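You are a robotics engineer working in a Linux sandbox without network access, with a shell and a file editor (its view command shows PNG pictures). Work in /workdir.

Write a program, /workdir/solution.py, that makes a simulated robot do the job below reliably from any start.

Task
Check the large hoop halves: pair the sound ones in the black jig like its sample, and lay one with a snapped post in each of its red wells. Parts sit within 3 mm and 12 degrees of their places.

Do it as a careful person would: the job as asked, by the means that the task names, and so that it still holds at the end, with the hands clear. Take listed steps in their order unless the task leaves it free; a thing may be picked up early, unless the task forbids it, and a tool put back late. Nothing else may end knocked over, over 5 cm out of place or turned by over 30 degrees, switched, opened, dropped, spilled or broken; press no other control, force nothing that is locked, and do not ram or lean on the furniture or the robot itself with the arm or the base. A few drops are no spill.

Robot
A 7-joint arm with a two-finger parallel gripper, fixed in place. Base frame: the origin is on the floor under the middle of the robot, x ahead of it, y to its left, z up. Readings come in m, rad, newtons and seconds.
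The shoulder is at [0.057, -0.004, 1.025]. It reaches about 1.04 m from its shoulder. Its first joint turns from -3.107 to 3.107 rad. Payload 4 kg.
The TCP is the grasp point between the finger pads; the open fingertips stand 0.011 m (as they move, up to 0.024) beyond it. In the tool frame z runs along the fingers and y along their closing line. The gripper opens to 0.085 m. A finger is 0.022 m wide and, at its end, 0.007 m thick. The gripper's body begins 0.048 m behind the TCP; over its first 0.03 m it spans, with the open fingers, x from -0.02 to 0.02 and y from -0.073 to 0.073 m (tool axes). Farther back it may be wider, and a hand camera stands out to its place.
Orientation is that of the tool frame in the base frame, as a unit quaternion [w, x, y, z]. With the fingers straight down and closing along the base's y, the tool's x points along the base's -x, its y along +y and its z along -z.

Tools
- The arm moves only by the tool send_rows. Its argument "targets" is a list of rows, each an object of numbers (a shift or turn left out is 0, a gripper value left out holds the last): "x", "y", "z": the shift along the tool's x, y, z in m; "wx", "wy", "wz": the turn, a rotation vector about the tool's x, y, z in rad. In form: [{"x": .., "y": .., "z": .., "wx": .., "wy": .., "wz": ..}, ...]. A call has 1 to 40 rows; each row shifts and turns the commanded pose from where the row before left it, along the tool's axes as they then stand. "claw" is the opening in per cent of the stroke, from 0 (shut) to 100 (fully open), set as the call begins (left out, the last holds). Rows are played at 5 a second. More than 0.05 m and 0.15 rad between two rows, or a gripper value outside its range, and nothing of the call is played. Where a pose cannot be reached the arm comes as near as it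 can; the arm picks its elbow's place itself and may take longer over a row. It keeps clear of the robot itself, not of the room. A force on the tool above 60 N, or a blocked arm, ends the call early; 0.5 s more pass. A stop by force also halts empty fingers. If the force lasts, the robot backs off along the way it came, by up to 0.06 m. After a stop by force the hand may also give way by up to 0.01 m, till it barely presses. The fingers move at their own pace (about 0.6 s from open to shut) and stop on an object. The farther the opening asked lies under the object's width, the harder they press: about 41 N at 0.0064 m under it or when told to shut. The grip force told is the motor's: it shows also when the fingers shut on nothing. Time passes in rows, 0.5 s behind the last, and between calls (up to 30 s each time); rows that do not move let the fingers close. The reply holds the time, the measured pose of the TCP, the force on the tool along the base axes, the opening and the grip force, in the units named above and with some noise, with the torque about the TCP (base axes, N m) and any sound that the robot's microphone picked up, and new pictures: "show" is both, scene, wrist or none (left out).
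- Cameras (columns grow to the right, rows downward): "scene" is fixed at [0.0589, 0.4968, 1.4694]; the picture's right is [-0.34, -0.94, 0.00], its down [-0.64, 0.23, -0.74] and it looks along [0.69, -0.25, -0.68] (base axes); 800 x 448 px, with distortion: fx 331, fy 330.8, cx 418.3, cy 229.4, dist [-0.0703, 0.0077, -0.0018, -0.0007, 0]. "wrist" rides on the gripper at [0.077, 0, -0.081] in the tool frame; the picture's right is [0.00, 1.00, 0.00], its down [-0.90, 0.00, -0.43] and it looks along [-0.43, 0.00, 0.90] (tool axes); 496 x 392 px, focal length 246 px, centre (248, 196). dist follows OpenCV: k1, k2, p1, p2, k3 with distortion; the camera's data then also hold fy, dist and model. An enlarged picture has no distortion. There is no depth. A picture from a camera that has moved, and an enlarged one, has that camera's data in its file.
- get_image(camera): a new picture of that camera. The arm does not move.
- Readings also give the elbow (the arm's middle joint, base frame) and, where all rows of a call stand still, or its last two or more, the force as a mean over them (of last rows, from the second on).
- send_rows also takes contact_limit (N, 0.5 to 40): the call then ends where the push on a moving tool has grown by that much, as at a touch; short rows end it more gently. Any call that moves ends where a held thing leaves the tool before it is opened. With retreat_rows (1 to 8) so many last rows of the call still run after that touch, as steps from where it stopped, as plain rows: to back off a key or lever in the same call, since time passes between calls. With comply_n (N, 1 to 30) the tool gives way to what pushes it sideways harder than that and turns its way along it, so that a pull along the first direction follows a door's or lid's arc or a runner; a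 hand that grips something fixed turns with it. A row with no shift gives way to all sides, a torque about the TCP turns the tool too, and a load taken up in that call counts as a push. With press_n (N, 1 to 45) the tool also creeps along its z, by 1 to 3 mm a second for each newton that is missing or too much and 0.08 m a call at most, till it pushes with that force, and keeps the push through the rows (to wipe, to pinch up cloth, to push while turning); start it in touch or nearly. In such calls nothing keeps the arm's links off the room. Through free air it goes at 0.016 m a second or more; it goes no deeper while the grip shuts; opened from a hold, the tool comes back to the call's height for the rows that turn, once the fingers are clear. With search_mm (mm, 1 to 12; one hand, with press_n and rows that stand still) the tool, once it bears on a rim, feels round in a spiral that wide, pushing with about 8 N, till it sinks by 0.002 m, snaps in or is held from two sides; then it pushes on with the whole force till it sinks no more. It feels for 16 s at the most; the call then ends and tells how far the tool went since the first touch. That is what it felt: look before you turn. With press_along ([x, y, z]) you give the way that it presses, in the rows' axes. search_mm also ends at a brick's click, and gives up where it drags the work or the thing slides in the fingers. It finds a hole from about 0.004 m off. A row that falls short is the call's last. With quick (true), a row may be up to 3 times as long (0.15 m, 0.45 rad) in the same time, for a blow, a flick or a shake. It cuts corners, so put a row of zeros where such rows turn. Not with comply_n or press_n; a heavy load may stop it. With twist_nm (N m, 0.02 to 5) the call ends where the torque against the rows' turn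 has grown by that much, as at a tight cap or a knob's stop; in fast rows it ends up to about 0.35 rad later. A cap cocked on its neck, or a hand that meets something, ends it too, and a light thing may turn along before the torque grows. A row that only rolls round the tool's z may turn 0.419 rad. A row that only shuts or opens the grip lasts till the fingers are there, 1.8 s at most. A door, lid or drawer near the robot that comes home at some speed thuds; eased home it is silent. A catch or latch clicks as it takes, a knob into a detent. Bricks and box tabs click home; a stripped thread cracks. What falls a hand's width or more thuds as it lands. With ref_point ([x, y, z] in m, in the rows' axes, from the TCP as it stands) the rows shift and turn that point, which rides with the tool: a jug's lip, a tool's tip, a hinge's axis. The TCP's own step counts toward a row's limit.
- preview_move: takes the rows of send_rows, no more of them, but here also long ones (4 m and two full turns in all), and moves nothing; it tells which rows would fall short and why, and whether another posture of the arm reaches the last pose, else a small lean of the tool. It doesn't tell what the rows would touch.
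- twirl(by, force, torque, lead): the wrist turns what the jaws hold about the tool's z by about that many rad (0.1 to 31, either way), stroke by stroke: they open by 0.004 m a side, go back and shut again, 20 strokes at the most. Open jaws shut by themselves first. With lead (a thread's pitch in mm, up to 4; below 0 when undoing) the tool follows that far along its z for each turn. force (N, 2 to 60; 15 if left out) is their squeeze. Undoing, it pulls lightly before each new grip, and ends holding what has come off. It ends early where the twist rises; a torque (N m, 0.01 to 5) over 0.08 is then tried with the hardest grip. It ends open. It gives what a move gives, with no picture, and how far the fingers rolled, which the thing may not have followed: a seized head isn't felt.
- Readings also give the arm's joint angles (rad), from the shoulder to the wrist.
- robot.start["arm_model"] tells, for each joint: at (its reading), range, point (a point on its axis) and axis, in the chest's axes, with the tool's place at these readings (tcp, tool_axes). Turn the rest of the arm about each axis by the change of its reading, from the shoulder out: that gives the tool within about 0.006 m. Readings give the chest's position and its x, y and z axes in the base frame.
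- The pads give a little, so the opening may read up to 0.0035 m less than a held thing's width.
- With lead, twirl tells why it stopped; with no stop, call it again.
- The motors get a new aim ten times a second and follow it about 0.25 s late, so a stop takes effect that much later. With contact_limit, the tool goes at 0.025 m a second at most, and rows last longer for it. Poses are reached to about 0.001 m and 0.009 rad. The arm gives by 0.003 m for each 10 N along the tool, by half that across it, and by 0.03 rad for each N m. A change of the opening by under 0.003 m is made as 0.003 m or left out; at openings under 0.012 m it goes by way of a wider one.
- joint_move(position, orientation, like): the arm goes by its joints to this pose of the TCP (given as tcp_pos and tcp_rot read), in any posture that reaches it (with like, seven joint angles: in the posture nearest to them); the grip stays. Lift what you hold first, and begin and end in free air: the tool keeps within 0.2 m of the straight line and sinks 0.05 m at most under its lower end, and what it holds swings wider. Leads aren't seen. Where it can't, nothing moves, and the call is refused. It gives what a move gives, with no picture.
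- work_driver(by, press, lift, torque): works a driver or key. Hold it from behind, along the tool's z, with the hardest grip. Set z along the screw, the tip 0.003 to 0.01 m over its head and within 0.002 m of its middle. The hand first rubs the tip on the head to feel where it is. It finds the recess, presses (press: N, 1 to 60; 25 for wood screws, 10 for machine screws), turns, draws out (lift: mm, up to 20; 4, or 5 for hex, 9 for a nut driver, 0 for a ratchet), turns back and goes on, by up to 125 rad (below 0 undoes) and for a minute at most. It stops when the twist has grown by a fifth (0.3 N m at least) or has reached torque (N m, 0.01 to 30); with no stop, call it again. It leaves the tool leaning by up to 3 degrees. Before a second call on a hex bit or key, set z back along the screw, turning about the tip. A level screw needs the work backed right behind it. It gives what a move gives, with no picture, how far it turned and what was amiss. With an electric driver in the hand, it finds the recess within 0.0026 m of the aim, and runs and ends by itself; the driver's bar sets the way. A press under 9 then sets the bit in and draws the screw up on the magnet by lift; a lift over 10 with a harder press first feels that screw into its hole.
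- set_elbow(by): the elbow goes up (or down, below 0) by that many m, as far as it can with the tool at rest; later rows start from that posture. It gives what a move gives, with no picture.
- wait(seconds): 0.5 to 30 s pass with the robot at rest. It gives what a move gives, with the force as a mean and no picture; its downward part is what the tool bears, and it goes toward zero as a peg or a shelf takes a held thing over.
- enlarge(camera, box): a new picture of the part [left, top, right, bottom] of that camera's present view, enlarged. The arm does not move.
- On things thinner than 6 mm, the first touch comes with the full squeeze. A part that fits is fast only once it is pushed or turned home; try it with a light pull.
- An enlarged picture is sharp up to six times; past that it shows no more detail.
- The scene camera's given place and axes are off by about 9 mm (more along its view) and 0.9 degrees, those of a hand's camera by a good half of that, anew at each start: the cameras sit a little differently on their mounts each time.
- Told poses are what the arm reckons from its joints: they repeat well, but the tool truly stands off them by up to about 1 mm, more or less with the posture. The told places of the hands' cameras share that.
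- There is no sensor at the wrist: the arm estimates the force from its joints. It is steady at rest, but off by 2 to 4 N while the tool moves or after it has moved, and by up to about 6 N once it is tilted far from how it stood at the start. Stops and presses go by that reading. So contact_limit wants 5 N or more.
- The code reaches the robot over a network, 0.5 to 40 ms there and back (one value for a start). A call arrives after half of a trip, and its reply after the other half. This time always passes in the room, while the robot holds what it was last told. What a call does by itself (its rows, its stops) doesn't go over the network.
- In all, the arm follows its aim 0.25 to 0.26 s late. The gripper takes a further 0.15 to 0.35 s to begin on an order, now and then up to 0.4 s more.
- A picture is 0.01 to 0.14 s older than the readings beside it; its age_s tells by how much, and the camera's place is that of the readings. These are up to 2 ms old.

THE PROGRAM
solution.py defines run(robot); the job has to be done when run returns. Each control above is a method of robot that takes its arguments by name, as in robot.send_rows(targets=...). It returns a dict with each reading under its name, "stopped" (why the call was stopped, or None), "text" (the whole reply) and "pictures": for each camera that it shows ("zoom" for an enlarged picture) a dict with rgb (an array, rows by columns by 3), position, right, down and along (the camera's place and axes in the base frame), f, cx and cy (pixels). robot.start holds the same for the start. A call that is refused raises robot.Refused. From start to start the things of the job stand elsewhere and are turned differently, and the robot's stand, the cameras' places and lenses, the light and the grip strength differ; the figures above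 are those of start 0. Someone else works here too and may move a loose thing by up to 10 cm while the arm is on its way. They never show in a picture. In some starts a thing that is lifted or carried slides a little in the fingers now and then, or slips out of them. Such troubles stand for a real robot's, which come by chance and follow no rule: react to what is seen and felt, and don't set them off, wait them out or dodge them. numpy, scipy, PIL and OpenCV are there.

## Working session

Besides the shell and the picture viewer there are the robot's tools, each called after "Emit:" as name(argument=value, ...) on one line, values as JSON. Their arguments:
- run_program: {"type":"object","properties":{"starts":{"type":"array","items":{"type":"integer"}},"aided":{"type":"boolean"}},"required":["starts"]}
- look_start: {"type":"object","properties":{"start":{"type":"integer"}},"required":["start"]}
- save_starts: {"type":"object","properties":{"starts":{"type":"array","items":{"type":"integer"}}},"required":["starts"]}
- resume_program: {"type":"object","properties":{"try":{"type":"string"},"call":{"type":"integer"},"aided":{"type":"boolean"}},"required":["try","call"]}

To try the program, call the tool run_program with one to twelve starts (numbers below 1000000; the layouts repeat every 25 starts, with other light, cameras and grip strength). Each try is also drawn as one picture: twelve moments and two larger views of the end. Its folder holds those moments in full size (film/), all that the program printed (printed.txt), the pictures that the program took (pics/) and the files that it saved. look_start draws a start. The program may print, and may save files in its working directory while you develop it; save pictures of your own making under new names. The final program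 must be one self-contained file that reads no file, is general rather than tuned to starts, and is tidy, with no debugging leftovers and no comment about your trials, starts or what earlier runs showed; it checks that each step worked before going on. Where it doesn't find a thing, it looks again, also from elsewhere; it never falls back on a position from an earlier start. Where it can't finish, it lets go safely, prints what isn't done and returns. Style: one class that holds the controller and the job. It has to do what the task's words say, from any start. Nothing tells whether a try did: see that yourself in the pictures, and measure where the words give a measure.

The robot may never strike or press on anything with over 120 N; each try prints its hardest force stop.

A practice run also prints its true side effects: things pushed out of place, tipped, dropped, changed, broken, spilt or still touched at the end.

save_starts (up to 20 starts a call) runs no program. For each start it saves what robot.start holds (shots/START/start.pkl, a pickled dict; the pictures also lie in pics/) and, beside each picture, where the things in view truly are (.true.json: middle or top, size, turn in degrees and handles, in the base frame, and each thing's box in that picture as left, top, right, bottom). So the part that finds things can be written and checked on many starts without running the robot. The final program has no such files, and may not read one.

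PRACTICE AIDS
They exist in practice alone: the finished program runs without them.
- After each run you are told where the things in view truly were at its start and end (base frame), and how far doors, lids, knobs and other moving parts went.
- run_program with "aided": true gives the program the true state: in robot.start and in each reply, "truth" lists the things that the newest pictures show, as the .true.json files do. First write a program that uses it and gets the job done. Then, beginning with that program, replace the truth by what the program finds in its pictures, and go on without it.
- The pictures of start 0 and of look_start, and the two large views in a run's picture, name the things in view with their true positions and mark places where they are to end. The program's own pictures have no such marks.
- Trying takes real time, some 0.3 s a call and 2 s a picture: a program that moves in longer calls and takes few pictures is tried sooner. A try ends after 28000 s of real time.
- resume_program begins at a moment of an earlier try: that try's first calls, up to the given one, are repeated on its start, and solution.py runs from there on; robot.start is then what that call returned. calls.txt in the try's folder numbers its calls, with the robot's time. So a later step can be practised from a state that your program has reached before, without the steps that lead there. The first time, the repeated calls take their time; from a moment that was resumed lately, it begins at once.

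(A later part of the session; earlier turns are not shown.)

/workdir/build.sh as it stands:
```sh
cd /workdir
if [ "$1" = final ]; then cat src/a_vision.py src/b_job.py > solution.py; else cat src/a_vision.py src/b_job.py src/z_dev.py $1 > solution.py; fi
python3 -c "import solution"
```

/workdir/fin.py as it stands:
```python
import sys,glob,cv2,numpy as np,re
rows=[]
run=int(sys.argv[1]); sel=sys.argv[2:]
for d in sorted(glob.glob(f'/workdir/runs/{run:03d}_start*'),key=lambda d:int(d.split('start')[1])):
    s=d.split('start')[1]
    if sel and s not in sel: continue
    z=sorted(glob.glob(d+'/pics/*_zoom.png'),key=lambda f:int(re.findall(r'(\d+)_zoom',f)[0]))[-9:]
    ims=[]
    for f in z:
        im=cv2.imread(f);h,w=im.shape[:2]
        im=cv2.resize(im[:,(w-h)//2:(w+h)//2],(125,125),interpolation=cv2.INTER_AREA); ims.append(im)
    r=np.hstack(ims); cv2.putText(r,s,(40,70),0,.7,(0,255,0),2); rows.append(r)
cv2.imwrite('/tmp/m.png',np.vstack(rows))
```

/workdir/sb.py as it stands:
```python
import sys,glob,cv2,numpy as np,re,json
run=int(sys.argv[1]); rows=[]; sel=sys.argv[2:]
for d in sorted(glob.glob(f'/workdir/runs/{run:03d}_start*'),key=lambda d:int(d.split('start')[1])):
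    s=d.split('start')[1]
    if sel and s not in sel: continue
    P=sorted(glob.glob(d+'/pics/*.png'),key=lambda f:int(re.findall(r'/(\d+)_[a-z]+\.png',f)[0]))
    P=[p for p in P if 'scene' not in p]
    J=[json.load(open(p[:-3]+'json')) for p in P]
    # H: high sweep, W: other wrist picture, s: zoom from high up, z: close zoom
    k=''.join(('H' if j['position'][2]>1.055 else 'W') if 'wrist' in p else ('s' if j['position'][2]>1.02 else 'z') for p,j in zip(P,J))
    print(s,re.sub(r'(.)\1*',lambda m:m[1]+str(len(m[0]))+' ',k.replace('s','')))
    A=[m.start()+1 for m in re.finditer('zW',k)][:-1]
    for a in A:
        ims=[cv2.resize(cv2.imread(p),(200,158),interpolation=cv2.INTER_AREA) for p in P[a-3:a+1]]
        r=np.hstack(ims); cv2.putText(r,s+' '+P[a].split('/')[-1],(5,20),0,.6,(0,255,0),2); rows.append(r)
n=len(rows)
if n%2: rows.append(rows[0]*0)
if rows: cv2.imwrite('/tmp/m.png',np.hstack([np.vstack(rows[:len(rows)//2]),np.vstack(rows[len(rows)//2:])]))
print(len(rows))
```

Emit:
resume_program(try="022_start33", call=1076, aided=true)

```text
start 33: the program ran to its end; ended at 1654 s after 18 calls; force stops 0; side effects: none; picture: runs/042_start33/film.png
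truly, at the start (base frame, m): black pairing jig middle [0.725, 0.05, 0.767], turned -90.0 degrees; post half middle [0.547, -0.097, 0.764], turned -93.0 degrees; beaded catch half middle [0.623, 0.142, 0.764], turned 79.0 degrees; post half middle [0.558, 0.166, 0.764], turned -129.0 degrees; broken hoop half middle [0.641, 0.276, 0.764], turned -52.0 degrees; beaded catch half middle [0.726, 0.34, 0.764], turned -44.0 degrees; post half middle [0.564, 0.351, 0.764], turned -82.0 degrees; beaded catch half middle [0.628, 0.362, 0.764], turned 5.0 degrees; post half middle [0.734, 0.276, 0.764], turned 40.0 degrees; beaded catch half middle [0.603, -0.008, 0.764], turned 176.0 degrees; post half middle [0.568, 0.048, 0.764], turned -50.0 degrees; beaded catch half middle [0.887, -0.16, 0.764], turned -141.0 degrees; post half middle [0.709, -0.127, 0.764], turned 39.0 degrees; beaded catch half middle [0.636, -0.147, 0.764], turned 119.0 degrees; broken hoop half middle [0.809, -0.327, 0.764], turned -126.0 degrees; post half middle [0.719, -0.229, 0.764], turned -7.0 degrees
truly, at the end (base frame, m): black pairing jig middle [0.732, 0.053, 0.767], turned -87.0 degrees; post half middle [0.669, -0.137, 0.764], turned -101.0 degrees; beaded catch half middle [0.75, 0.049, 0.77], turned -88.0 degrees; post half middle [0.75, 0.061, 0.77], turned -88.0 degrees; broken hoop half middle [0.641, 0.276, 0.764], turned -52.0 degrees; beaded catch half middle [0.726, 0.34, 0.764], turned -44.0 degrees; post half middle [0.752, 0.011, 0.77], turned -88.0 degrees; beaded catch half middle [0.753, -0.001, 0.77], turned -87.0 degrees; post half middle [0.734, 0.276, 0.764], turned 40.0 degrees; beaded catch half middle [0.747, 0.099, 0.77], turned -87.0 degrees; post half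 middle [0.748, 0.111, 0.77], turned -90.0 degrees; post half middle [0.709, -0.127, 0.764], turned 39.0 degrees; beaded catch half middle [0.613, 0.234, 0.764], turned -82.0 degrees; broken hoop half middle [0.809, -0.327, 0.764], turned -126.0 degrees; post half middle [0.698, 0.159, 0.77], turned -90.0 degrees; beaded catch half middle [0.803, -0.272, 0.764], turned 145.0 degrees
22:33:1076 fetched at try 1 catch [613.1 233.3 764.3] yaw -82.2 sc 1.00 | T beaded [0.613, 0.234, 0.764] -82.0 0
```

```bash
cd /workdir && for r in 037 038 039 040 041 042; do echo == $r; grep -E 'GRIP|pick|PICK|EMPTY|jig|JIG' runs/${r}_start*/dev.txt | cut -c1-110; done; sh build.sh final; awk 'length>100' solution.py; diff final_v2.py solution.py
```

```text
== 037
[4 338]  GRIP (1, array([0.54, 0.55, 0.  ]), 0.019, 0.0063, True, True) r 0.607
[10 349]  pick 0.0052 19.6 z 15.6
[17 360]  jig [-0.15  0.01  0.  ] -0.06 8
== 038
[4 242]  GRIP (1, array([-0.76,  0.55,  0.  ]), 0.019, 0.0063, True, True) r 0.686
[18 262]  pick 0.0034 38.2 z 14.4
[25 274]  jig [0.29 0.03 0.  ] 0.04 8
== 039
[4 755]  GRIP (1, array([-0.08, -0.  ,  0.  ]), 0.019, 0.0063, True, True) r 0.566
[14 772]  pick 0.0051 38.6 z 14.7
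[15 773]  RELEASE-EMPTY 0.002 0.0 [ 0.6058 -0.1238  0.798 ]
[21 779]  GRIP (1, array([-0.55, -0.  ,  0.  ]), 0.038, 0.0063, False, False) r 0.578
[29 792]  pick 0.0286 27.0 z 9.7
[36 803]  jig [ 0.61 -0.04  0.  ] 0.12 8
== 040
[4 831]  GRIP (1, array([0.77, 0.55, 0.  ]), 0.019, 0.0063, True, True) r 0.587
[9 843]  PICKFAIL 0.0188 0.2 z 19.3
[13 848]  GRIP (1, array([-1.56, -0.  ,  0.  ]), 0.038, 0.0063, True, False) r 0.587
[19 861]  pick 0.0293 17.7 z 9.6
[20 862]  RELEASE-EMPTY 0.0232 0.1 [0.6443 0.0088 0.7984]
[26 869]  GRIP (1, array([0.85, 0.55, 0.  ]), 0.019, 0.0079, True, True) r 0.583
[33 884]  pick 0.0049 31.8 z 17.6
[40 897]  jig [-0.1   0.26  0.  ] -0.01 8
== 041
[4 1053]  GRIP (1, array([ 0.08, -0.  ,  0.  ]), 0.019, 0.0079, True, True) r 0.626
[12 1067]  pick 0.0075 34.1 z 11.5
[19 1078]  jig [ 0.03 -0.31  0.  ] 0.02 8
== 042
[4 1633]  GRIP (1, array([-0.18, -0.  ,  0.  ]), 0.019, 0, True, True) r 0.626
[10 1644]  pick 0.012 29.4 z 4.6
[17 1654]  jig [0.06 0.06 0.  ] -0.02 8
22c22
< FLOOR, RIM, WELL_RIM = 6 * MM, 8.5 * MM, 10.5 * MM
---
> FLOOR, RIM = 6 * MM, 8.5 * MM
27c27,28
< WELLS = np.array([(104, 19.5, 0), (104, -29.5, 0)]) * MM + FLOOR * UP
---
> WELL_FLOOR, WELL_RIM, WELL_WIDTH = 7.2 * MM, 10.5 * MM, 46 * MM
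> WELLS = np.array([(104, 19.5, 0), (104, -29.5, 0)]) * MM + WELL_FLOOR * UP
50c51,52
< Grip = namedtuple("Grip", "pos rot opening shut cost")
---
> # A grip's level is the height over the table of the surface that it takes a half from.
> Grip = namedtuple("Grip", "pos rot opening shut cost level", defaults=(0,))
54c56
< PLACES += [Half("broken", well + [8 * MM, 2 * MM, 0]) for well in WELLS]
---
> PLACES += [Half("broken", well + [7 * MM, 2 * MM, 0]) for well in WELLS]
81,82c83,84
< def lean_of(thing):
<     return np.arccos(np.clip(thing.rot[2, 2], -1, 1))
---
> def leans(thing):
>     return thing.rot[2, 2] < np.cos(0.25)
147a150,159
> def laid_level(half, height):
>     """The half without its lean, on a surface at this height."""
>     level = half._replace(rot=about_z(yaw_of(half)))
>     return level._replace(pos=np.r_[(half.pos + middle(half) - middle(level))[:2], height])
> 
> 
> def beyond_plate(jig, points):
>     return (abs(to_local(jig, points)[..., :2]) - PLATE).max(-1)
> 
> 
149c161,162
<     return bool(np.all(abs(to_local(jig, middle(half))[:2]) < PLATE + 5 * MM))
---
>     """Whether a half lies on the jig or leans on its edge."""
>     return bool(beyond_plate(jig, middle(half)) < 5 * MM or leans(half))
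523c536
<     on_plate = (abs(to_local(jig, grid)[..., :2]) < PLATE + 3 * MM).all(-1)
---
>     on_plate = beyond_plate(jig, grid) < 3 * MM
612a626,642
> def straddles(grip, half):
>     """Whether the pads come down astride a half's wall, deep enough to hold it."""
>     along, across, depth = to_local(grip, to_world(half, outline(SIDE[half.kind])[0])).T
>     inset = np.minimum(PAD - abs(along), -depth)
>     return (grip.shut < 3 * MM and np.sum(inset > 2 * MM) >= 4
>             and abs(across[inset > 0]).max() < grip.opening / 2 - MM)
> 
> 
> def meets_jig(grip, jig):
>     """Whether the fingers would touch the plate or a well as they come down and shut."""
>     hull = to_world(grip, np.vstack([finger_hull(grip.opening * part) for part in (0, 0.5, 1)]))
>     local = to_local(jig, hull)
>     over_well = abs(local[:, None] - WELLS)[..., :2].max(2).min(1) < WELL_WIDTH / 2 + MM
>     ground = np.where(over_well, WELL_RIM, FLOOR + MM)
>     return np.any((beyond_plate(jig, hull) < MM) & (local[:, 2] < ground))
> 
> 
835,837c865,868
<         stray = np.all(abs(to_local(self.jig, point)[:2]) < PLATE + 5 * MM)
<         point = np.r_[point[:2], self.jig.pos[2] + HEIGHT / 2 + stray * (FLOOR + RIM) / 2]
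<         view = self.zoom(point, size)
---
>         beyond = beyond_plate(self.jig, point)
>         low = np.r_[point[:2], self.jig.pos[2] + HEIGHT / 2]
>         high = low + np.interp(beyond, (0, 18 * MM), ((FLOOR + RIM) / 2, 0)) * UP
>         view = self.zoom(high, size)
839c870,874
<         return read_half(view, novel, point, reach, stray), view
---
>         if beyond < 18 * MM:
>             half = read_half(view, novel, high, reach, loose=True)
>             if beyond < 0 or half and on_jig(self.jig, half):
>                 return half, view
>         return read_half(view, novel, low, reach, loose=False), view
908,909d942
<         level = Frame(np.r_[half.pos[:2], self.jig.pos[2] + stray * (FLOOR + 0.3 * MM)],
<                       about_z(yaw_of(half)))
914c947
<             heights = hull[:, 2] - level.pos[2]
---
>             heights = hull[:, 2] - self.jig.pos[2] - grip.level
919c952
<             failures = sum(flat_distance(grip.pos, miss.pos) < 4 * MM
---
>             failures = sum(np.linalg.norm(grip.pos - miss.pos) < 4 * MM
922c955,956
<                     + 2 * np.sqrt(max(0, 1.5 - gap / MM)))
---
>                     + 2 * np.sqrt(max(0, 1.5 - gap / MM))
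>                     + 4 * (leans(half) and not straddles(grip, half)))
924c958,962
<         grips = [placed(level, grip) for grip in grips_for(half)]
---
>         levels = (FLOOR + 0.3 * MM, WELL_FLOOR + 0.7 * MM, 0) if stray else (0,)
>         grips = [placed(laid_level(half, self.jig.pos[2] + level), grip._replace(level=level))
>                  for level in levels for grip in grips_for(half)]
>         if stray:
>             grips = [grip for grip in grips if not meets_jig(grip, self.jig)]
1015c1053
<         height = grip.pos[2] - spot[2] - FLOOR * on_jig(self.jig, half)
---
>         height = grip.pos[2] - spot[2] - grip.level
1033c1071
<             return raised(place, 3.3 * MM)    # the fingers open over the well's rim
---
>             return raised(place, 2.1 * MM)    # the fingers open over the well's rim
```

```bash
cd /workdir && cp solution.py final_v3.py && cp -r src src_v6 && grep -c . solution.py && grep -nE 'pickle|open\(|truth|Dev' solution.py
```

```text
1030
```

Emit:
run_program(starts=[501,553,605,657,709,761,813,865,917,969,1021,1073])

```text
start 501: the program ran to its end; ended at 547 s after 331 calls; force stops 0; side effects: none; picture: runs/043_start501/film.png
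truly, at the start (base frame, m): black pairing jig middle [0.675, 0.0, 0.767], turned -90.0 degrees; post half middle [0.53, 0.236, 0.764], turned 154.0 degrees; beaded catch half middle [0.568, 0.0, 0.764], turned 90.0 degrees; post half middle [0.59, 0.216, 0.764], turned 105.0 degrees; broken hoop half middle [0.587, 0.109, 0.764], turned -11.0 degrees; beaded catch half middle [0.663, 0.347, 0.764], turned -135.0 degrees; post half middle [0.722, 0.333, 0.764], turned 172.0 degrees; beaded catch half middle [0.633, 0.267, 0.764], turned -167.0 degrees; post half middle [0.532, 0.167, 0.764], turned -130.0 degrees; beaded catch half middle [0.601, -0.266, 0.764], turned -97.0 degrees; post half middle [0.544, -0.339, 0.764], turned -142.0 degrees; beaded catch half middle [0.543, -0.087, 0.764], turned -14.0 degrees; post half middle [0.641, -0.205, 0.764], turned 156.0 degrees; beaded catch half middle [0.78, -0.212, 0.764], turned -91.0 degrees; broken hoop half middle [0.568, -0.196, 0.764], turned 169.0 degrees; post half middle [0.621, -0.34, 0.764], turned 128.0 degrees
truly, at the end (base frame, m): black pairing jig middle [0.675, 0.0, 0.767], turned -90.0 degrees; post half middle [0.693, 0.007, 0.77], turned -92.0 degrees; beaded catch half middle [0.692, -0.004, 0.77], turned -90.0 degrees; post half middle [0.694, -0.042, 0.77], turned -91.0 degrees; broken hoop half middle [0.646, -0.104, 0.771], turned -91.0 degrees; beaded catch half middle [0.644, -0.004, 0.77], turned -90.0 degrees; post half middle [0.645, -0.042, 0.77], turned -91.0 degrees; beaded catch half middle [0.644, 0.096, 0.77], turned -90.0 degrees; post half middle [0.693, 0.058, 0.77], turned -91.0 degrees; beaded catch half middle [0.693, -0.054, 0.77], turned -90.0 degrees; post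 half middle [0.645, 0.108, 0.77], turned -91.0 degrees; beaded catch half middle [0.692, 0.046, 0.77], turned -90.0 degrees; post half middle [0.645, 0.058, 0.77], turned -91.0 degrees; beaded catch half middle [0.644, -0.054, 0.77], turned -90.0 degrees; broken hoop half middle [0.696, -0.106, 0.771], turned -90.0 degrees; post half middle [0.646, 0.007, 0.77], turned -91.0 degrees
All halves are in place.

start 553: the program ran to its end; ended at 695 s after 424 calls; force stops 0; side effects: none; picture: runs/043_start553/film.png
truly, at the start (base frame, m): black pairing jig middle [0.725, -0.05, 0.767], turned -90.0 degrees; post half middle [0.616, 0.012, 0.764], turned 91.0 degrees; beaded catch half middle [0.639, 0.116, 0.764], turned 81.0 degrees; post half middle [0.676, 0.33, 0.764], turned -115.0 degrees; broken hoop half middle [0.657, 0.183, 0.764], turned 81.0 degrees; beaded catch half middle [0.569, -0.082, 0.764], turned 24.0 degrees; post half middle [0.709, 0.157, 0.764], turned 123.0 degrees; beaded catch half middle [0.69, 0.269, 0.764], turned 17.0 degrees; post half middle [0.562, 0.119, 0.764], turned 80.0 degrees; beaded catch half middle [0.705, -0.355, 0.764], turned -54.0 degrees; post half middle [0.601, -0.229, 0.764], turned -62.0 degrees; beaded catch half middle [0.893, -0.265, 0.764], turned -24.0 degrees; post half middle [0.682, -0.259, 0.764], turned 62.0 degrees; beaded catch half middle [0.569, -0.285, 0.764], turned -151.0 degrees; broken hoop half middle [0.644, -0.324, 0.764], turned -85.0 degrees; post half middle [0.588, -0.165, 0.764], turned -86.0 degrees
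truly, at the end (base frame, m): black pairing jig middle [0.725, -0.05, 0.767], turned -90.0 degrees; post half middle [0.743, -0.042, 0.77], turned -91.0 degrees; post half middle [0.696, -0.092, 0.77], turned -91.0 degrees; beaded catch half middle [0.742, -0.005, 0.77], turned -90.0 degrees; post half middle [0.696, 0.008, 0.77], turned -90.0 degrees; beaded catch half middle [0.695, 0.045, 0.77], turned -89.0 degrees; post half middle [0.696, 0.057, 0.77], turned -91.0 degrees; beaded catch half middle [0.695, -0.004, 0.77], turned -88.0 degrees; post half middle [0.743, -0.093, 0.77], turned -91.0 degrees; post half middle [0.696, -0.042, 0.77], turned -91.0 degrees; beaded catch half middle [0.742, -0.054, 0.77], turned -90.0 degrees; post half middle [0.744, 0.007, 0.77], turned -92.0 degrees; beaded catch half middle [0.695, -0.054, 0.77], turned -90.0 degrees; magnifying glass middle [0.845, 0.07, 0.769], turned 105.0 degrees; broken parts tray middle [0.86, -0.135, 0.77], turned 86.0 degrees; lid middle [0.855, 0.28, 0.811], turned 94.0 degrees
All halves are in place.

start 605: the program ran to its end; ended at 724 s after 453 calls; force stops 0; side effects: none; picture: runs/043_start605/film.png
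truly, at the start (base frame, m): black pairing jig middle [0.625, 0.3, 0.767], turned -90.0 degrees; post half middle [0.55, 0.133, 0.764], turned -127.0 degrees; beaded catch half middle [0.623, 0.533, 0.764], turned -38.0 degrees; post half middle [0.449, 0.544, 0.764], turned 168.0 degrees; broken hoop half middle [0.51, 0.64, 0.764], turned 57.0 degrees; beaded catch half middle [0.548, 0.478, 0.764], turned -51.0 degrees; post half middle [0.446, 0.409, 0.764], turned -50.0 degrees; beaded catch half middle [0.499, 0.432, 0.764], turned -19.0 degrees; beaded catch half middle [0.544, 0.005, 0.764], turned 14.0 degrees; post half middle [0.65, 0.054, 0.764], turned 111.0 degrees; beaded catch half middle [0.635, -0.011, 0.764], turned 35.0 degrees; post half middle [0.483, -0.056, 0.764], turned 110.0 degrees; beaded catch half middle [0.471, 0.094, 0.764], turned 152.0 degrees; broken hoop half middle [0.495, 0.167, 0.764], turned -3.0 degrees; post half middle [0.714, 0.024, 0.764], turned 132.0 degrees; beaded catch half middle [0.667, 0.132, 0.764], turned 94.0 degrees
truly, at the end (base frame, m): black pairing jig middle [0.625, 0.3, 0.767], turned -90.0 degrees; post half middle [0.643, 0.307, 0.77], turned -91.0 degrees; beaded catch half middle [0.595, 0.246, 0.77], turned -89.0 degrees; post half middle [0.596, 0.308, 0.77], turned -91.0 degrees; broken hoop half middle [0.597, 0.196, 0.771], turned -89.0 degrees; beaded catch half middle [0.595, 0.296, 0.77], turned -90.0 degrees; post half middle [0.643, 0.257, 0.77], turned -90.0 degrees; beaded catch half middle [0.595, 0.395, 0.77], turned -89.0 degrees; post half middle [0.595, 0.258, 0.77], turned -90.0 degrees; beaded catch half middle [0.643, 0.345, 0.77], turned -89.0 degrees; post half middle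 [0.595, 0.408, 0.77], turned -91.0 degrees; beaded catch half middle [0.642, 0.295, 0.77], turned -90.0 degrees; post half middle [0.644, 0.358, 0.77], turned -91.0 degrees; beaded catch half middle [0.643, 0.246, 0.77], turned -89.0 degrees; broken hoop half middle [0.645, 0.195, 0.771], turned -90.0 degrees; post half middle [0.596, 0.357, 0.77], turned -91.0 degrees
All halves are in place.

start 657: the program ran to its end; ended at 1142 s after 767 calls; force stops 0; side effects: none; picture: runs/043_start657/film.png
truly, at the start (base frame, m): black pairing jig middle [0.371, 0.513, 0.767], turned -45.0 degrees; post half middle [0.621, 0.486, 0.764], turned -85.0 degrees; beaded catch half middle [0.133, 0.645, 0.764], turned -139.0 degrees; post half middle [0.103, 0.528, 0.764], turned -47.0 degrees; broken hoop half middle [0.247, 0.472, 0.764], turned 118.0 degrees; beaded catch half middle [0.227, 0.407, 0.764], turned -21.0 degrees; post half middle [0.057, 0.686, 0.764], turned 20.0 degrees; beaded catch half middle [0.195, 0.614, 0.764], turned -138.0 degrees; post half middle [0.191, 0.689, 0.764], turned -102.0 degrees; beaded catch half middle [0.484, 0.242, 0.764], turned -67.0 degrees; post half middle [0.168, 0.574, 0.764], turned 75.0 degrees; beaded catch half middle [0.554, 0.313, 0.764], turned -33.0 degrees; post half middle [0.323, 0.329, 0.764], turned -88.0 degrees; beaded catch half middle [0.534, 0.379, 0.764], turned -24.0 degrees; broken hoop half middle [0.469, 0.319, 0.764], turned 93.0 degrees; post half middle [0.596, 0.391, 0.764], turned 28.0 degrees
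truly, at the end (base frame, m): black pairing jig middle [0.371, 0.513, 0.767], turned -45.0 degrees; post half middle [0.38, 0.461, 0.77], turned -46.0 degrees; beaded catch half middle [0.387, 0.452, 0.77], turned -45.0 degrees; post half middle [0.344, 0.567, 0.77], turned -47.0 degrees; broken hoop half middle [0.459, 0.453, 0.771], turned -46.0 degrees; beaded catch half middle [0.422, 0.487, 0.77], turned -45.0 degrees; post half middle [0.31, 0.532, 0.77], turned -46.0 degrees; beaded catch half middle [0.353, 0.489, 0.77], turned -44.0 degrees; post half middle [0.346, 0.497, 0.77], turned -46.0 degrees; beaded catch half middle [0.387, 0.522, 0.77], turned -45.0 degrees; post half middle [0.415, 0.496, 0.77], turned -47.0 degrees; beaded catch half middle [0.282, 0.558, 0.77], turned -45.0 degrees; post half middle [0.379, 0.531, 0.77], turned -46.0 degrees; beaded catch half middle [0.318, 0.523, 0.77], turned -45.0 degrees; broken hoop half middle [0.425, 0.418, 0.771], turned -46.0 degrees; post half middle [0.275, 0.568, 0.77], turned -47.0 degrees
All halves are in place.

start 709: the program ran to its end; ended at 797 s after 509 calls; force stops 0; side effects: none; picture: runs/043_start709/film.png
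truly, at the start (base frame, m): black pairing jig middle [0.675, 0.05, 0.767], turned -90.0 degrees; post half middle [0.519, 0.244, 0.764], turned 85.0 degrees; beaded catch half middle [0.55, 0.152, 0.764], turned 40.0 degrees; post half middle [0.562, 0.297, 0.764], turned -158.0 degrees; broken hoop half middle [0.523, 0.365, 0.764], turned 116.0 degrees; beaded catch half middle [0.571, 0.219, 0.764], turned -163.0 degrees; post half middle [0.638, 0.253, 0.764], turned -77.0 degrees; beaded catch half middle [0.699, 0.405, 0.764], turned 147.0 degrees; post half middle [0.678, 0.353, 0.764], turned 14.0 degrees; beaded catch half middle [0.579, -0.22, 0.764], turned -116.0 degrees; post half middle [0.52, -0.057, 0.764], turned -16.0 degrees; beaded catch half middle [0.518, -0.147, 0.764], turned -147.0 degrees; post half middle [0.653, -0.188, 0.764], turned 174.0 degrees; beaded catch half middle [0.846, -0.155, 0.764], turned -106.0 degrees; broken hoop half middle [0.633, -0.301, 0.764], turned 141.0 degrees; post half middle [0.52, 0.049, 0.764], turned -12.0 degrees
truly, at the end (base frame, m): black pairing jig middle [0.675, 0.05, 0.767], turned -90.0 degrees; post half middle [0.646, 0.057, 0.77], turned -91.0 degrees; beaded catch half middle [0.693, 0.045, 0.77], turned -90.0 degrees; post half middle [0.694, 0.008, 0.77], turned -91.0 degrees; broken hoop half middle [0.695, -0.055, 0.771], turned -91.0 degrees; beaded catch half middle [0.692, -0.004, 0.77], turned -90.0 degrees; post half middle [0.646, 0.108, 0.77], turned -92.0 degrees; beaded catch half middle [0.645, 0.046, 0.77], turned -89.0 degrees; post half middle [0.646, 0.007, 0.77], turned -92.0 degrees; beaded catch half middle [0.645, 0.096, 0.77], turned -90.0 degrees; post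 half middle [0.694, 0.057, 0.77], turned -92.0 degrees; beaded catch half middle [0.692, 0.096, 0.77], turned -90.0 degrees; post half middle [0.646, 0.157, 0.77], turned -91.0 degrees; beaded catch half middle [0.646, -0.004, 0.77], turned -90.0 degrees; broken hoop half middle [0.646, -0.055, 0.771], turned -89.0 degrees; post half middle [0.693, 0.108, 0.77], turned -91.0 degrees
All halves are in place.

start 761: the program ran to its end; ended at 607 s after 371 calls; force stops 0; side effects: none; picture: runs/043_start761/film.png
truly, at the start (base frame, m): black pairing jig middle [0.675, -0.05, 0.767], turned -90.0 degrees; post half middle [0.512, 0.225, 0.764], turned 120.0 degrees; beaded catch half middle [0.65, 0.144, 0.764], turned 69.0 degrees; post half middle [0.546, 0.066, 0.764], turned -46.0 degrees; broken hoop half middle [0.547, 0.14, 0.764], turned -117.0 degrees; beaded catch half middle [0.556, -0.008, 0.764], turned -176.0 degrees; post half middle [0.627, 0.325, 0.764], turned -147.0 degrees; beaded catch half middle [0.568, -0.1, 0.764], turned 122.0 degrees; post half middle [0.697, 0.257, 0.764], turned -17.0 degrees; beaded catch half middle [0.552, -0.356, 0.764], turned -117.0 degrees; post half middle [0.579, -0.187, 0.764], turned -162.0 degrees; beaded catch half middle [0.712, -0.371, 0.764], turned 111.0 degrees; post half middle [0.767, -0.313, 0.764], turned 44.0 degrees; beaded catch half middle [0.502, -0.15, 0.764], turned 177.0 degrees; broken hoop half middle [0.842, -0.242, 0.764], turned 69.0 degrees; post half middle [0.576, -0.282, 0.764], turned -169.0 degrees
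truly, at the end (base frame, m): black pairing jig middle [0.675, -0.05, 0.767], turned -90.0 degrees; post half middle [0.646, 0.057, 0.77], turned -91.0 degrees; beaded catch half middle [0.644, 0.046, 0.77], turned -90.0 degrees; post half middle [0.694, 0.007, 0.77], turned -91.0 degrees; broken hoop half middle [0.695, -0.153, 0.771], turned -90.0 degrees; beaded catch half middle [0.692, -0.055, 0.77], turned -90.0 degrees; post half middle [0.646, 0.008, 0.77], turned -91.0 degrees; beaded catch half middle [0.693, -0.104, 0.77], turned -90.0 degrees; post half middle [0.646, -0.043, 0.77], turned -91.0 degrees; beaded catch half middle [0.645, -0.004, 0.77], turned -90.0 degrees; post half middle [0.693, -0.043, 0.77], turned -91.0 degrees; beaded catch half middle [0.645, -0.104, 0.77], turned -89.0 degrees; post half middle [0.646, -0.093, 0.77], turned -91.0 degrees; beaded catch half middle [0.693, -0.004, 0.77], turned -89.0 degrees; broken hoop half middle [0.646, -0.155, 0.771], turned -90.0 degrees; post half middle [0.694, -0.092, 0.77], turned -91.0 degrees
All halves are in place.

start 813: the program ran to its end; ended at 683 s after 419 calls; force stops 0; side effects: none; picture: runs/043_start813/film.png
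truly, at the start (base frame, m): black pairing jig middle [0.675, -0.05, 0.767], turned -90.0 degrees; post half middle [0.553, -0.258, 0.764], turned 131.0 degrees; beaded catch half middle [0.559, -0.016, 0.764], turned -35.0 degrees; post half middle [0.582, 0.176, 0.764], turned 29.0 degrees; broken hoop half middle [0.567, 0.229, 0.764], turned -148.0 degrees; beaded catch half middle [0.644, 0.252, 0.764], turned -46.0 degrees; post half middle [0.524, 0.144, 0.764], turned 28.0 degrees; beaded catch half middle [0.584, 0.118, 0.764], turned -136.0 degrees; post half middle [0.511, 0.005, 0.764], turned 27.0 degrees; beaded catch half middle [0.705, 0.239, 0.764], turned -79.0 degrees; post half middle [0.513, -0.171, 0.764], turned 86.0 degrees; beaded catch half middle [0.612, -0.309, 0.764], turned -140.0 degrees; post half middle [0.673, -0.358, 0.764], turned -140.0 degrees; beaded catch half middle [0.611, -0.228, 0.764], turned 41.0 degrees; broken hoop half middle [0.758, -0.225, 0.764], turned 175.0 degrees; post half middle [0.568, -0.11, 0.764], turned -135.0 degrees
truly, at the end (base frame, m): black pairing jig middle [0.675, -0.05, 0.767], turned -90.0 degrees; beaded catch half middle [0.693, -0.005, 0.77], turned -90.0 degrees; post half middle [0.646, 0.058, 0.77], turned -91.0 degrees; broken hoop half middle [0.695, -0.155, 0.771], turned -90.0 degrees; beaded catch half middle [0.644, -0.004, 0.77], turned -91.0 degrees; post half middle [0.694, 0.007, 0.77], turned -91.0 degrees; beaded catch half middle [0.693, -0.054, 0.77], turned -89.0 degrees; post half middle [0.646, -0.042, 0.77], turned -91.0 degrees; beaded catch half middle [0.645, -0.054, 0.77], turned -89.0 degrees; post half middle [0.646, 0.007, 0.77], turned -92.0 degrees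; beaded catch half middle [0.646, 0.045, 0.77], turned -90.0 degrees; post half middle [0.693, -0.043, 0.77], turned -90.0 degrees; magnifying glass middle [0.795, 0.07, 0.769], turned 105.0 degrees; broken parts tray middle [0.81, -0.135, 0.77], turned 86.0 degrees; lid middle [0.805, 0.28, 0.811], turned 94.0 degrees; packing box middle [0.805, 0.28, 0.786], turned 94.0 degrees
All halves are in place.

start 865: the program ran to its end; ended at 601 s after 369 calls; force stops 0; side effects: none; picture: runs/043_start865/film.png
truly, at the start (base frame, m): black pairing jig middle [0.625, -0.1, 0.767], turned -90.0 degrees; post half middle [0.531, -0.096, 0.764], turned 116.0 degrees; beaded catch half middle [0.453, 0.035, 0.764], turned 14.0 degrees; post half middle [0.62, 0.092, 0.764], turned -114.0 degrees; broken hoop half middle [0.553, 0.112, 0.764], turned 116.0 degrees; beaded catch half middle [0.567, 0.068, 0.764], turned 111.0 degrees; post half middle [0.466, -0.046, 0.764], turned 149.0 degrees; beaded catch half middle [0.512, -0.043, 0.764], turned -173.0 degrees; post half middle [0.498, 0.05, 0.764], turned 168.0 degrees; beaded catch half middle [0.568, -0.324, 0.764], turned -125.0 degrees; post half middle [0.796, -0.325, 0.764], turned 88.0 degrees; beaded catch half middle [0.571, -0.399, 0.764], turned -93.0 degrees; post half middle [0.509, -0.313, 0.764], turned -33.0 degrees; beaded catch half middle [0.619, -0.34, 0.764], turned 6.0 degrees; broken hoop half middle [0.697, -0.401, 0.764], turned -66.0 degrees; post half middle [0.469, -0.123, 0.764], turned 0.0 degrees
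truly, at the end (base frame, m): black pairing jig middle [0.625, -0.1, 0.767], turned -90.0 degrees; post half middle [0.644, -0.143, 0.77], turned -91.0 degrees; beaded catch half middle [0.643, -0.055, 0.77], turned -90.0 degrees; post half middle [0.596, -0.092, 0.77], turned -91.0 degrees; broken hoop half middle [0.645, -0.205, 0.771], turned -91.0 degrees; beaded catch half middle [0.594, -0.005, 0.77], turned -90.0 degrees; post half middle [0.595, 0.007, 0.77], turned -91.0 degrees; beaded catch half middle [0.644, -0.154, 0.77], turned -90.0 degrees; post half middle [0.643, -0.093, 0.77], turned -92.0 degrees; beaded catch half middle [0.595, -0.054, 0.77], turned -90.0 degrees; post half middle [0.596, -0.143, 0.77], turned -91.0 degrees; beaded catch half middle [0.594, -0.104, 0.77], turned -90.0 degrees; post half middle [0.596, -0.043, 0.77], turned -91.0 degrees; beaded catch half middle [0.594, -0.155, 0.77], turned -90.0 degrees; broken hoop half middle [0.596, -0.205, 0.771], turned -91.0 degrees; post half middle [0.644, -0.043, 0.77], turned -91.0 degrees
All halves are in place.

start 917: the program ran to its end; ended at 630 s after 392 calls; force stops 0; side effects: none; picture: runs/043_start917/film.png
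truly, at the start (base frame, m): black pairing jig middle [0.675, 0.0, 0.767], turned -90.0 degrees; post half middle [0.551, 0.095, 0.764], turned 3.0 degrees; beaded catch half middle [0.55, 0.198, 0.764], turned 74.0 degrees; post half middle [0.494, -0.03, 0.764], turned -113.0 degrees; broken hoop half middle [0.588, -0.138, 0.764], turned 6.0 degrees; beaded catch half middle [0.672, 0.355, 0.764], turned 180.0 degrees; post half middle [0.547, 0.316, 0.764], turned -173.0 degrees; beaded catch half middle [0.507, 0.266, 0.764], turned -167.0 degrees; post half middle [0.66, 0.28, 0.764], turned 24.0 degrees; beaded catch half middle [0.672, 0.186, 0.764], turned 89.0 degrees; post half middle [0.525, 0.018, 0.764], turned 174.0 degrees; beaded catch half middle [0.84, -0.228, 0.764], turned -81.0 degrees; post half middle [0.7, -0.217, 0.764], turned -149.0 degrees; beaded catch half middle [0.67, -0.389, 0.764], turned -61.0 degrees; broken hoop half middle [0.631, -0.25, 0.764], turned -90.0 degrees; post half middle [0.512, -0.226, 0.764], turned -29.0 degrees
truly, at the end (base frame, m): black pairing jig middle [0.675, 0.0, 0.767], turned -90.0 degrees; post half middle [0.694, 0.007, 0.77], turned -92.0 degrees; beaded catch half middle [0.692, 0.045, 0.77], turned -90.0 degrees; post half middle [0.645, 0.058, 0.77], turned -91.0 degrees; broken hoop half middle [0.695, -0.106, 0.771], turned -92.0 degrees; beaded catch half middle [0.644, 0.095, 0.77], turned -89.0 degrees; post half middle [0.645, 0.107, 0.77], turned -91.0 degrees; beaded catch half middle [0.693, -0.004, 0.77], turned -89.0 degrees; post half middle [0.646, 0.007, 0.77], turned -92.0 degrees; beaded catch half middle [0.693, -0.055, 0.77], turned -89.0 degrees; post half middle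 [0.693, 0.058, 0.77], turned -91.0 degrees; beaded catch half middle [0.644, -0.054, 0.77], turned -89.0 degrees; post half middle [0.645, -0.043, 0.77], turned -91.0 degrees; beaded catch half middle [0.645, 0.045, 0.77], turned -90.0 degrees; broken hoop half middle [0.647, -0.104, 0.771], turned -91.0 degrees; post half middle [0.694, -0.043, 0.77], turned -91.0 degrees
All halves are in place.

start 969: the program ran to its end; ended at 968 s after 632 calls; force stops 0; side effects: none; picture: runs/043_start969/film.png
truly, at the start (base frame, m): black pairing jig middle [0.725, -0.05, 0.767], turned -90.0 degrees; post half middle [0.616, 0.168, 0.764], turned 65.0 degrees; beaded catch half middle [0.616, 0.118, 0.764], turned -125.0 degrees; post half middle [0.622, -0.112, 0.764], turned 13.0 degrees; broken hoop half middle [0.605, 0.265, 0.764], turned 15.0 degrees; beaded catch half middle [0.556, 0.308, 0.764], turned 122.0 degrees; post half middle [0.604, -0.019, 0.764], turned 19.0 degrees; beaded catch half middle [0.541, 0.11, 0.764], turned 89.0 degrees; post half middle [0.587, 0.038, 0.764], turned 145.0 degrees; beaded catch half middle [0.575, -0.4, 0.764], turned -55.0 degrees; post half middle [0.601, -0.177, 0.764], turned -48.0 degrees; beaded catch half middle [0.532, -0.149, 0.764], turned -131.0 degrees; post half middle [0.635, -0.245, 0.764], turned -82.0 degrees; beaded catch half middle [0.726, -0.295, 0.764], turned -94.0 degrees; broken hoop half middle [0.767, -0.373, 0.764], turned 148.0 degrees; post half middle [0.718, -0.249, 0.764], turned -141.0 degrees
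truly, at the end (base frame, m): black pairing jig middle [0.725, -0.05, 0.767], turned -90.0 degrees; post half middle [0.696, -0.043, 0.77], turned -92.0 degrees; beaded catch half middle [0.695, -0.004, 0.77], turned -90.0 degrees; post half middle [0.696, 0.057, 0.77], turned -92.0 degrees; broken hoop half middle [0.744, -0.154, 0.771], turned -90.0 degrees; beaded catch half middle [0.743, -0.105, 0.77], turned -90.0 degrees; post half middle [0.743, -0.043, 0.77], turned -92.0 degrees; beaded catch half middle [0.743, -0.054, 0.77], turned -90.0 degrees; post half middle [0.744, 0.008, 0.77], turned -91.0 degrees; beaded catch half middle [0.695, -0.054, 0.77], turned -89.0 degrees; post half middle [0.744, -0.093, 0.77], turned -91.0 degrees; beaded catch half middle [0.695, 0.046, 0.77], turned -90.0 degrees; post half middle [0.696, 0.007, 0.77], turned -92.0 degrees; beaded catch half middle [0.696, -0.104, 0.77], turned -90.0 degrees; broken hoop half middle [0.696, -0.154, 0.771], turned -91.0 degrees; post half middle [0.696, -0.092, 0.77], turned -91.0 degrees
All halves are in place.

start 1021: the program ran to its end; ended at 568 s after 348 calls; force stops 0; side effects: none; picture: runs/043_start1021/film.png
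truly, at the start (base frame, m): black pairing jig middle [0.675, -0.1, 0.767], turned -90.0 degrees; post half middle [0.542, 0.147, 0.764], turned -8.0 degrees; beaded catch half middle [0.52, 0.03, 0.764], turned 128.0 degrees; post half middle [0.617, 0.15, 0.764], turned 116.0 degrees; broken hoop half middle [0.675, 0.1, 0.764], turned 69.0 degrees; beaded catch half middle [0.678, 0.208, 0.764], turned 95.0 degrees; post half middle [0.568, 0.08, 0.764], turned 87.0 degrees; beaded catch half middle [0.621, 0.088, 0.764], turned -146.0 degrees; post half middle [0.569, 0.223, 0.764], turned 159.0 degrees; beaded catch half middle [0.507, -0.021, 0.764], turned 43.0 degrees; post half middle [0.557, -0.109, 0.764], turned -112.0 degrees; beaded catch half middle [0.708, -0.352, 0.764], turned -6.0 degrees; post half middle [0.558, -0.044, 0.764], turned -89.0 degrees; beaded catch half middle [0.528, -0.2, 0.764], turned 61.0 degrees; broken hoop half middle [0.543, -0.295, 0.764], turned 25.0 degrees; post half middle [0.539, -0.36, 0.764], turned 169.0 degrees
truly, at the end (base frame, m): black pairing jig middle [0.675, -0.1, 0.767], turned -90.0 degrees; post half middle [0.694, -0.143, 0.77], turned -91.0 degrees; beaded catch half middle [0.693, -0.154, 0.77], turned -89.0 degrees; post half middle [0.646, -0.092, 0.77], turned -91.0 degrees; broken hoop half middle [0.646, -0.205, 0.771], turned -92.0 degrees; beaded catch half middle [0.645, -0.055, 0.77], turned -89.0 degrees; post half middle [0.646, -0.043, 0.77], turned -90.0 degrees; beaded catch half middle [0.645, -0.004, 0.77], turned -90.0 degrees; post half middle [0.646, 0.008, 0.77], turned -91.0 degrees; beaded catch half middle [0.693, -0.054, 0.77], turned -90.0 degrees; post half middle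 [0.694, -0.043, 0.77], turned -91.0 degrees; beaded catch half middle [0.645, -0.154, 0.77], turned -90.0 degrees; post half middle [0.694, -0.093, 0.77], turned -92.0 degrees; beaded catch half middle [0.693, -0.104, 0.77], turned -90.0 degrees; broken hoop half middle [0.695, -0.205, 0.771], turned -92.0 degrees; post half middle [0.646, -0.143, 0.77], turned -92.0 degrees
All halves are in place.

start 1073: the program ran to its end; ended at 648 s after 396 calls; force stops 0; side effects: none; picture: runs/043_start1073/film.png
truly, at the start (base frame, m): black pairing jig middle [0.725, -0.05, 0.767], turned -90.0 degrees; post half middle [0.593, -0.028, 0.764], turned 157.0 degrees; beaded catch half middle [0.586, 0.129, 0.764], turned 87.0 degrees; post half middle [0.586, 0.084, 0.764], turned -23.0 degrees; broken hoop half middle [0.629, 0.279, 0.764], turned 74.0 degrees; beaded catch half middle [0.684, 0.245, 0.764], turned 110.0 degrees; post half middle [0.693, 0.301, 0.764], turned -6.0 degrees; beaded catch half middle [0.577, 0.184, 0.764], turned -179.0 degrees; post half middle [0.714, 0.176, 0.764], turned 67.0 degrees; beaded catch half middle [0.658, 0.168, 0.764], turned -40.0 degrees; post half middle [0.612, -0.079, 0.764], turned -79.0 degrees; post half middle [0.636, -0.225, 0.764], turned 125.0 degrees; beaded catch half middle [0.597, -0.363, 0.764], turned 73.0 degrees; post half middle [0.709, -0.235, 0.764], turned 62.0 degrees; beaded catch half middle [0.577, -0.227, 0.764], turned 108.0 degrees; lid middle [0.855, 0.28, 0.811], turned 94.0 degrees
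truly, at the end (base frame, m): black pairing jig middle [0.725, -0.05, 0.767], turned -90.0 degrees; post half middle [0.744, 0.008, 0.77], turned -91.0 degrees; beaded catch half middle [0.742, -0.105, 0.77], turned -90.0 degrees; post half middle [0.696, 0.057, 0.77], turned -92.0 degrees; broken hoop half middle [0.745, -0.155, 0.771], turned -91.0 degrees; beaded catch half middle [0.694, -0.054, 0.77], turned -89.0 degrees; post half middle [0.695, -0.043, 0.77], turned -91.0 degrees; beaded catch half middle [0.743, -0.055, 0.77], turned -90.0 degrees; post half middle [0.696, 0.007, 0.77], turned -91.0 degrees; beaded catch half middle [0.695, 0.045, 0.77], turned -90.0 degrees; post half middle [0.744, -0.043, 0.77], turned -92.0 degrees; beaded catch half middle [0.694, -0.105, 0.77], turned -91.0 degrees; post half middle [0.743, -0.092, 0.77], turned -91.0 degrees; beaded catch half middle [0.695, -0.004, 0.77], turned -89.0 degrees; broken hoop half middle [0.696, -0.155, 0.771], turned -91.0 degrees; post half middle [0.695, -0.093, 0.77], turned -92.0 degrees
All halves are in place.
```

```bash
cd /workdir && python3 fin.py 43 && cp /tmp/m.png /tmp/fin.png && python3 sb.py 43 && python3 -c "
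import cv2
im=cv2.imread('/tmp/m.png');h=im.shape[0];k=(h//158+1)//2*158
cv2.imwrite('/tmp/a.png',im[:k]);cv2.imwrite('/tmp/b.png',im[k:])"
```

```text
501 H2 W9 H5 W1 z70 W1 z18 
553 H2 W9 H5 W1 z59 W1 z12 H5 W1 z22 W1 z18 
605 H3 W9 H5 W1 z67 W1 z14 H5 W1 z15 W1 z18 
657 H2 W9 H5 W1 z39 W1 z6 H5 W1 z7 W1 z8 H5 W1 z19 W1 z12 H5 W1 z14 W1 z14 H5 W1 z2 W1 z14 H5 W1 z3 W1 z14 H5 W1 z10 W1 z16 H5 W1 z4 W1 z18 
709 H2 W9 H5 W1 z10 W1 z2 H5 W1 z6 W1 z2 H5 W1 z63 W1 z14 H5 W1 z8 W1 z18 
761 H2 W9 H5 W1 z76 W1 z18 
813 H2 W9 H5 W1 z82 W1 z18 
865 H2 W9 H5 W1 z70 W1 z18 
917 H2 W9 H5 W1 z18 W1 z4 H5 W1 z58 W1 z18 
969 H2 W9 H5 W1 z7 W1 z2 H5 W1 z25 W1 z6 H5 W1 z2 W1 z6 H5 W1 z2 W1 z6 H5 W1 z22 W1 z10 H5 W1 z15 W1 z14 H5 W1 z15 W1 z18 
1021 H2 W9 H5 W1 z70 W1 z18 
1073 H2 W9 H5 W1 z42 W1 z10 H5 W1 z30 W1 z18 
20
```

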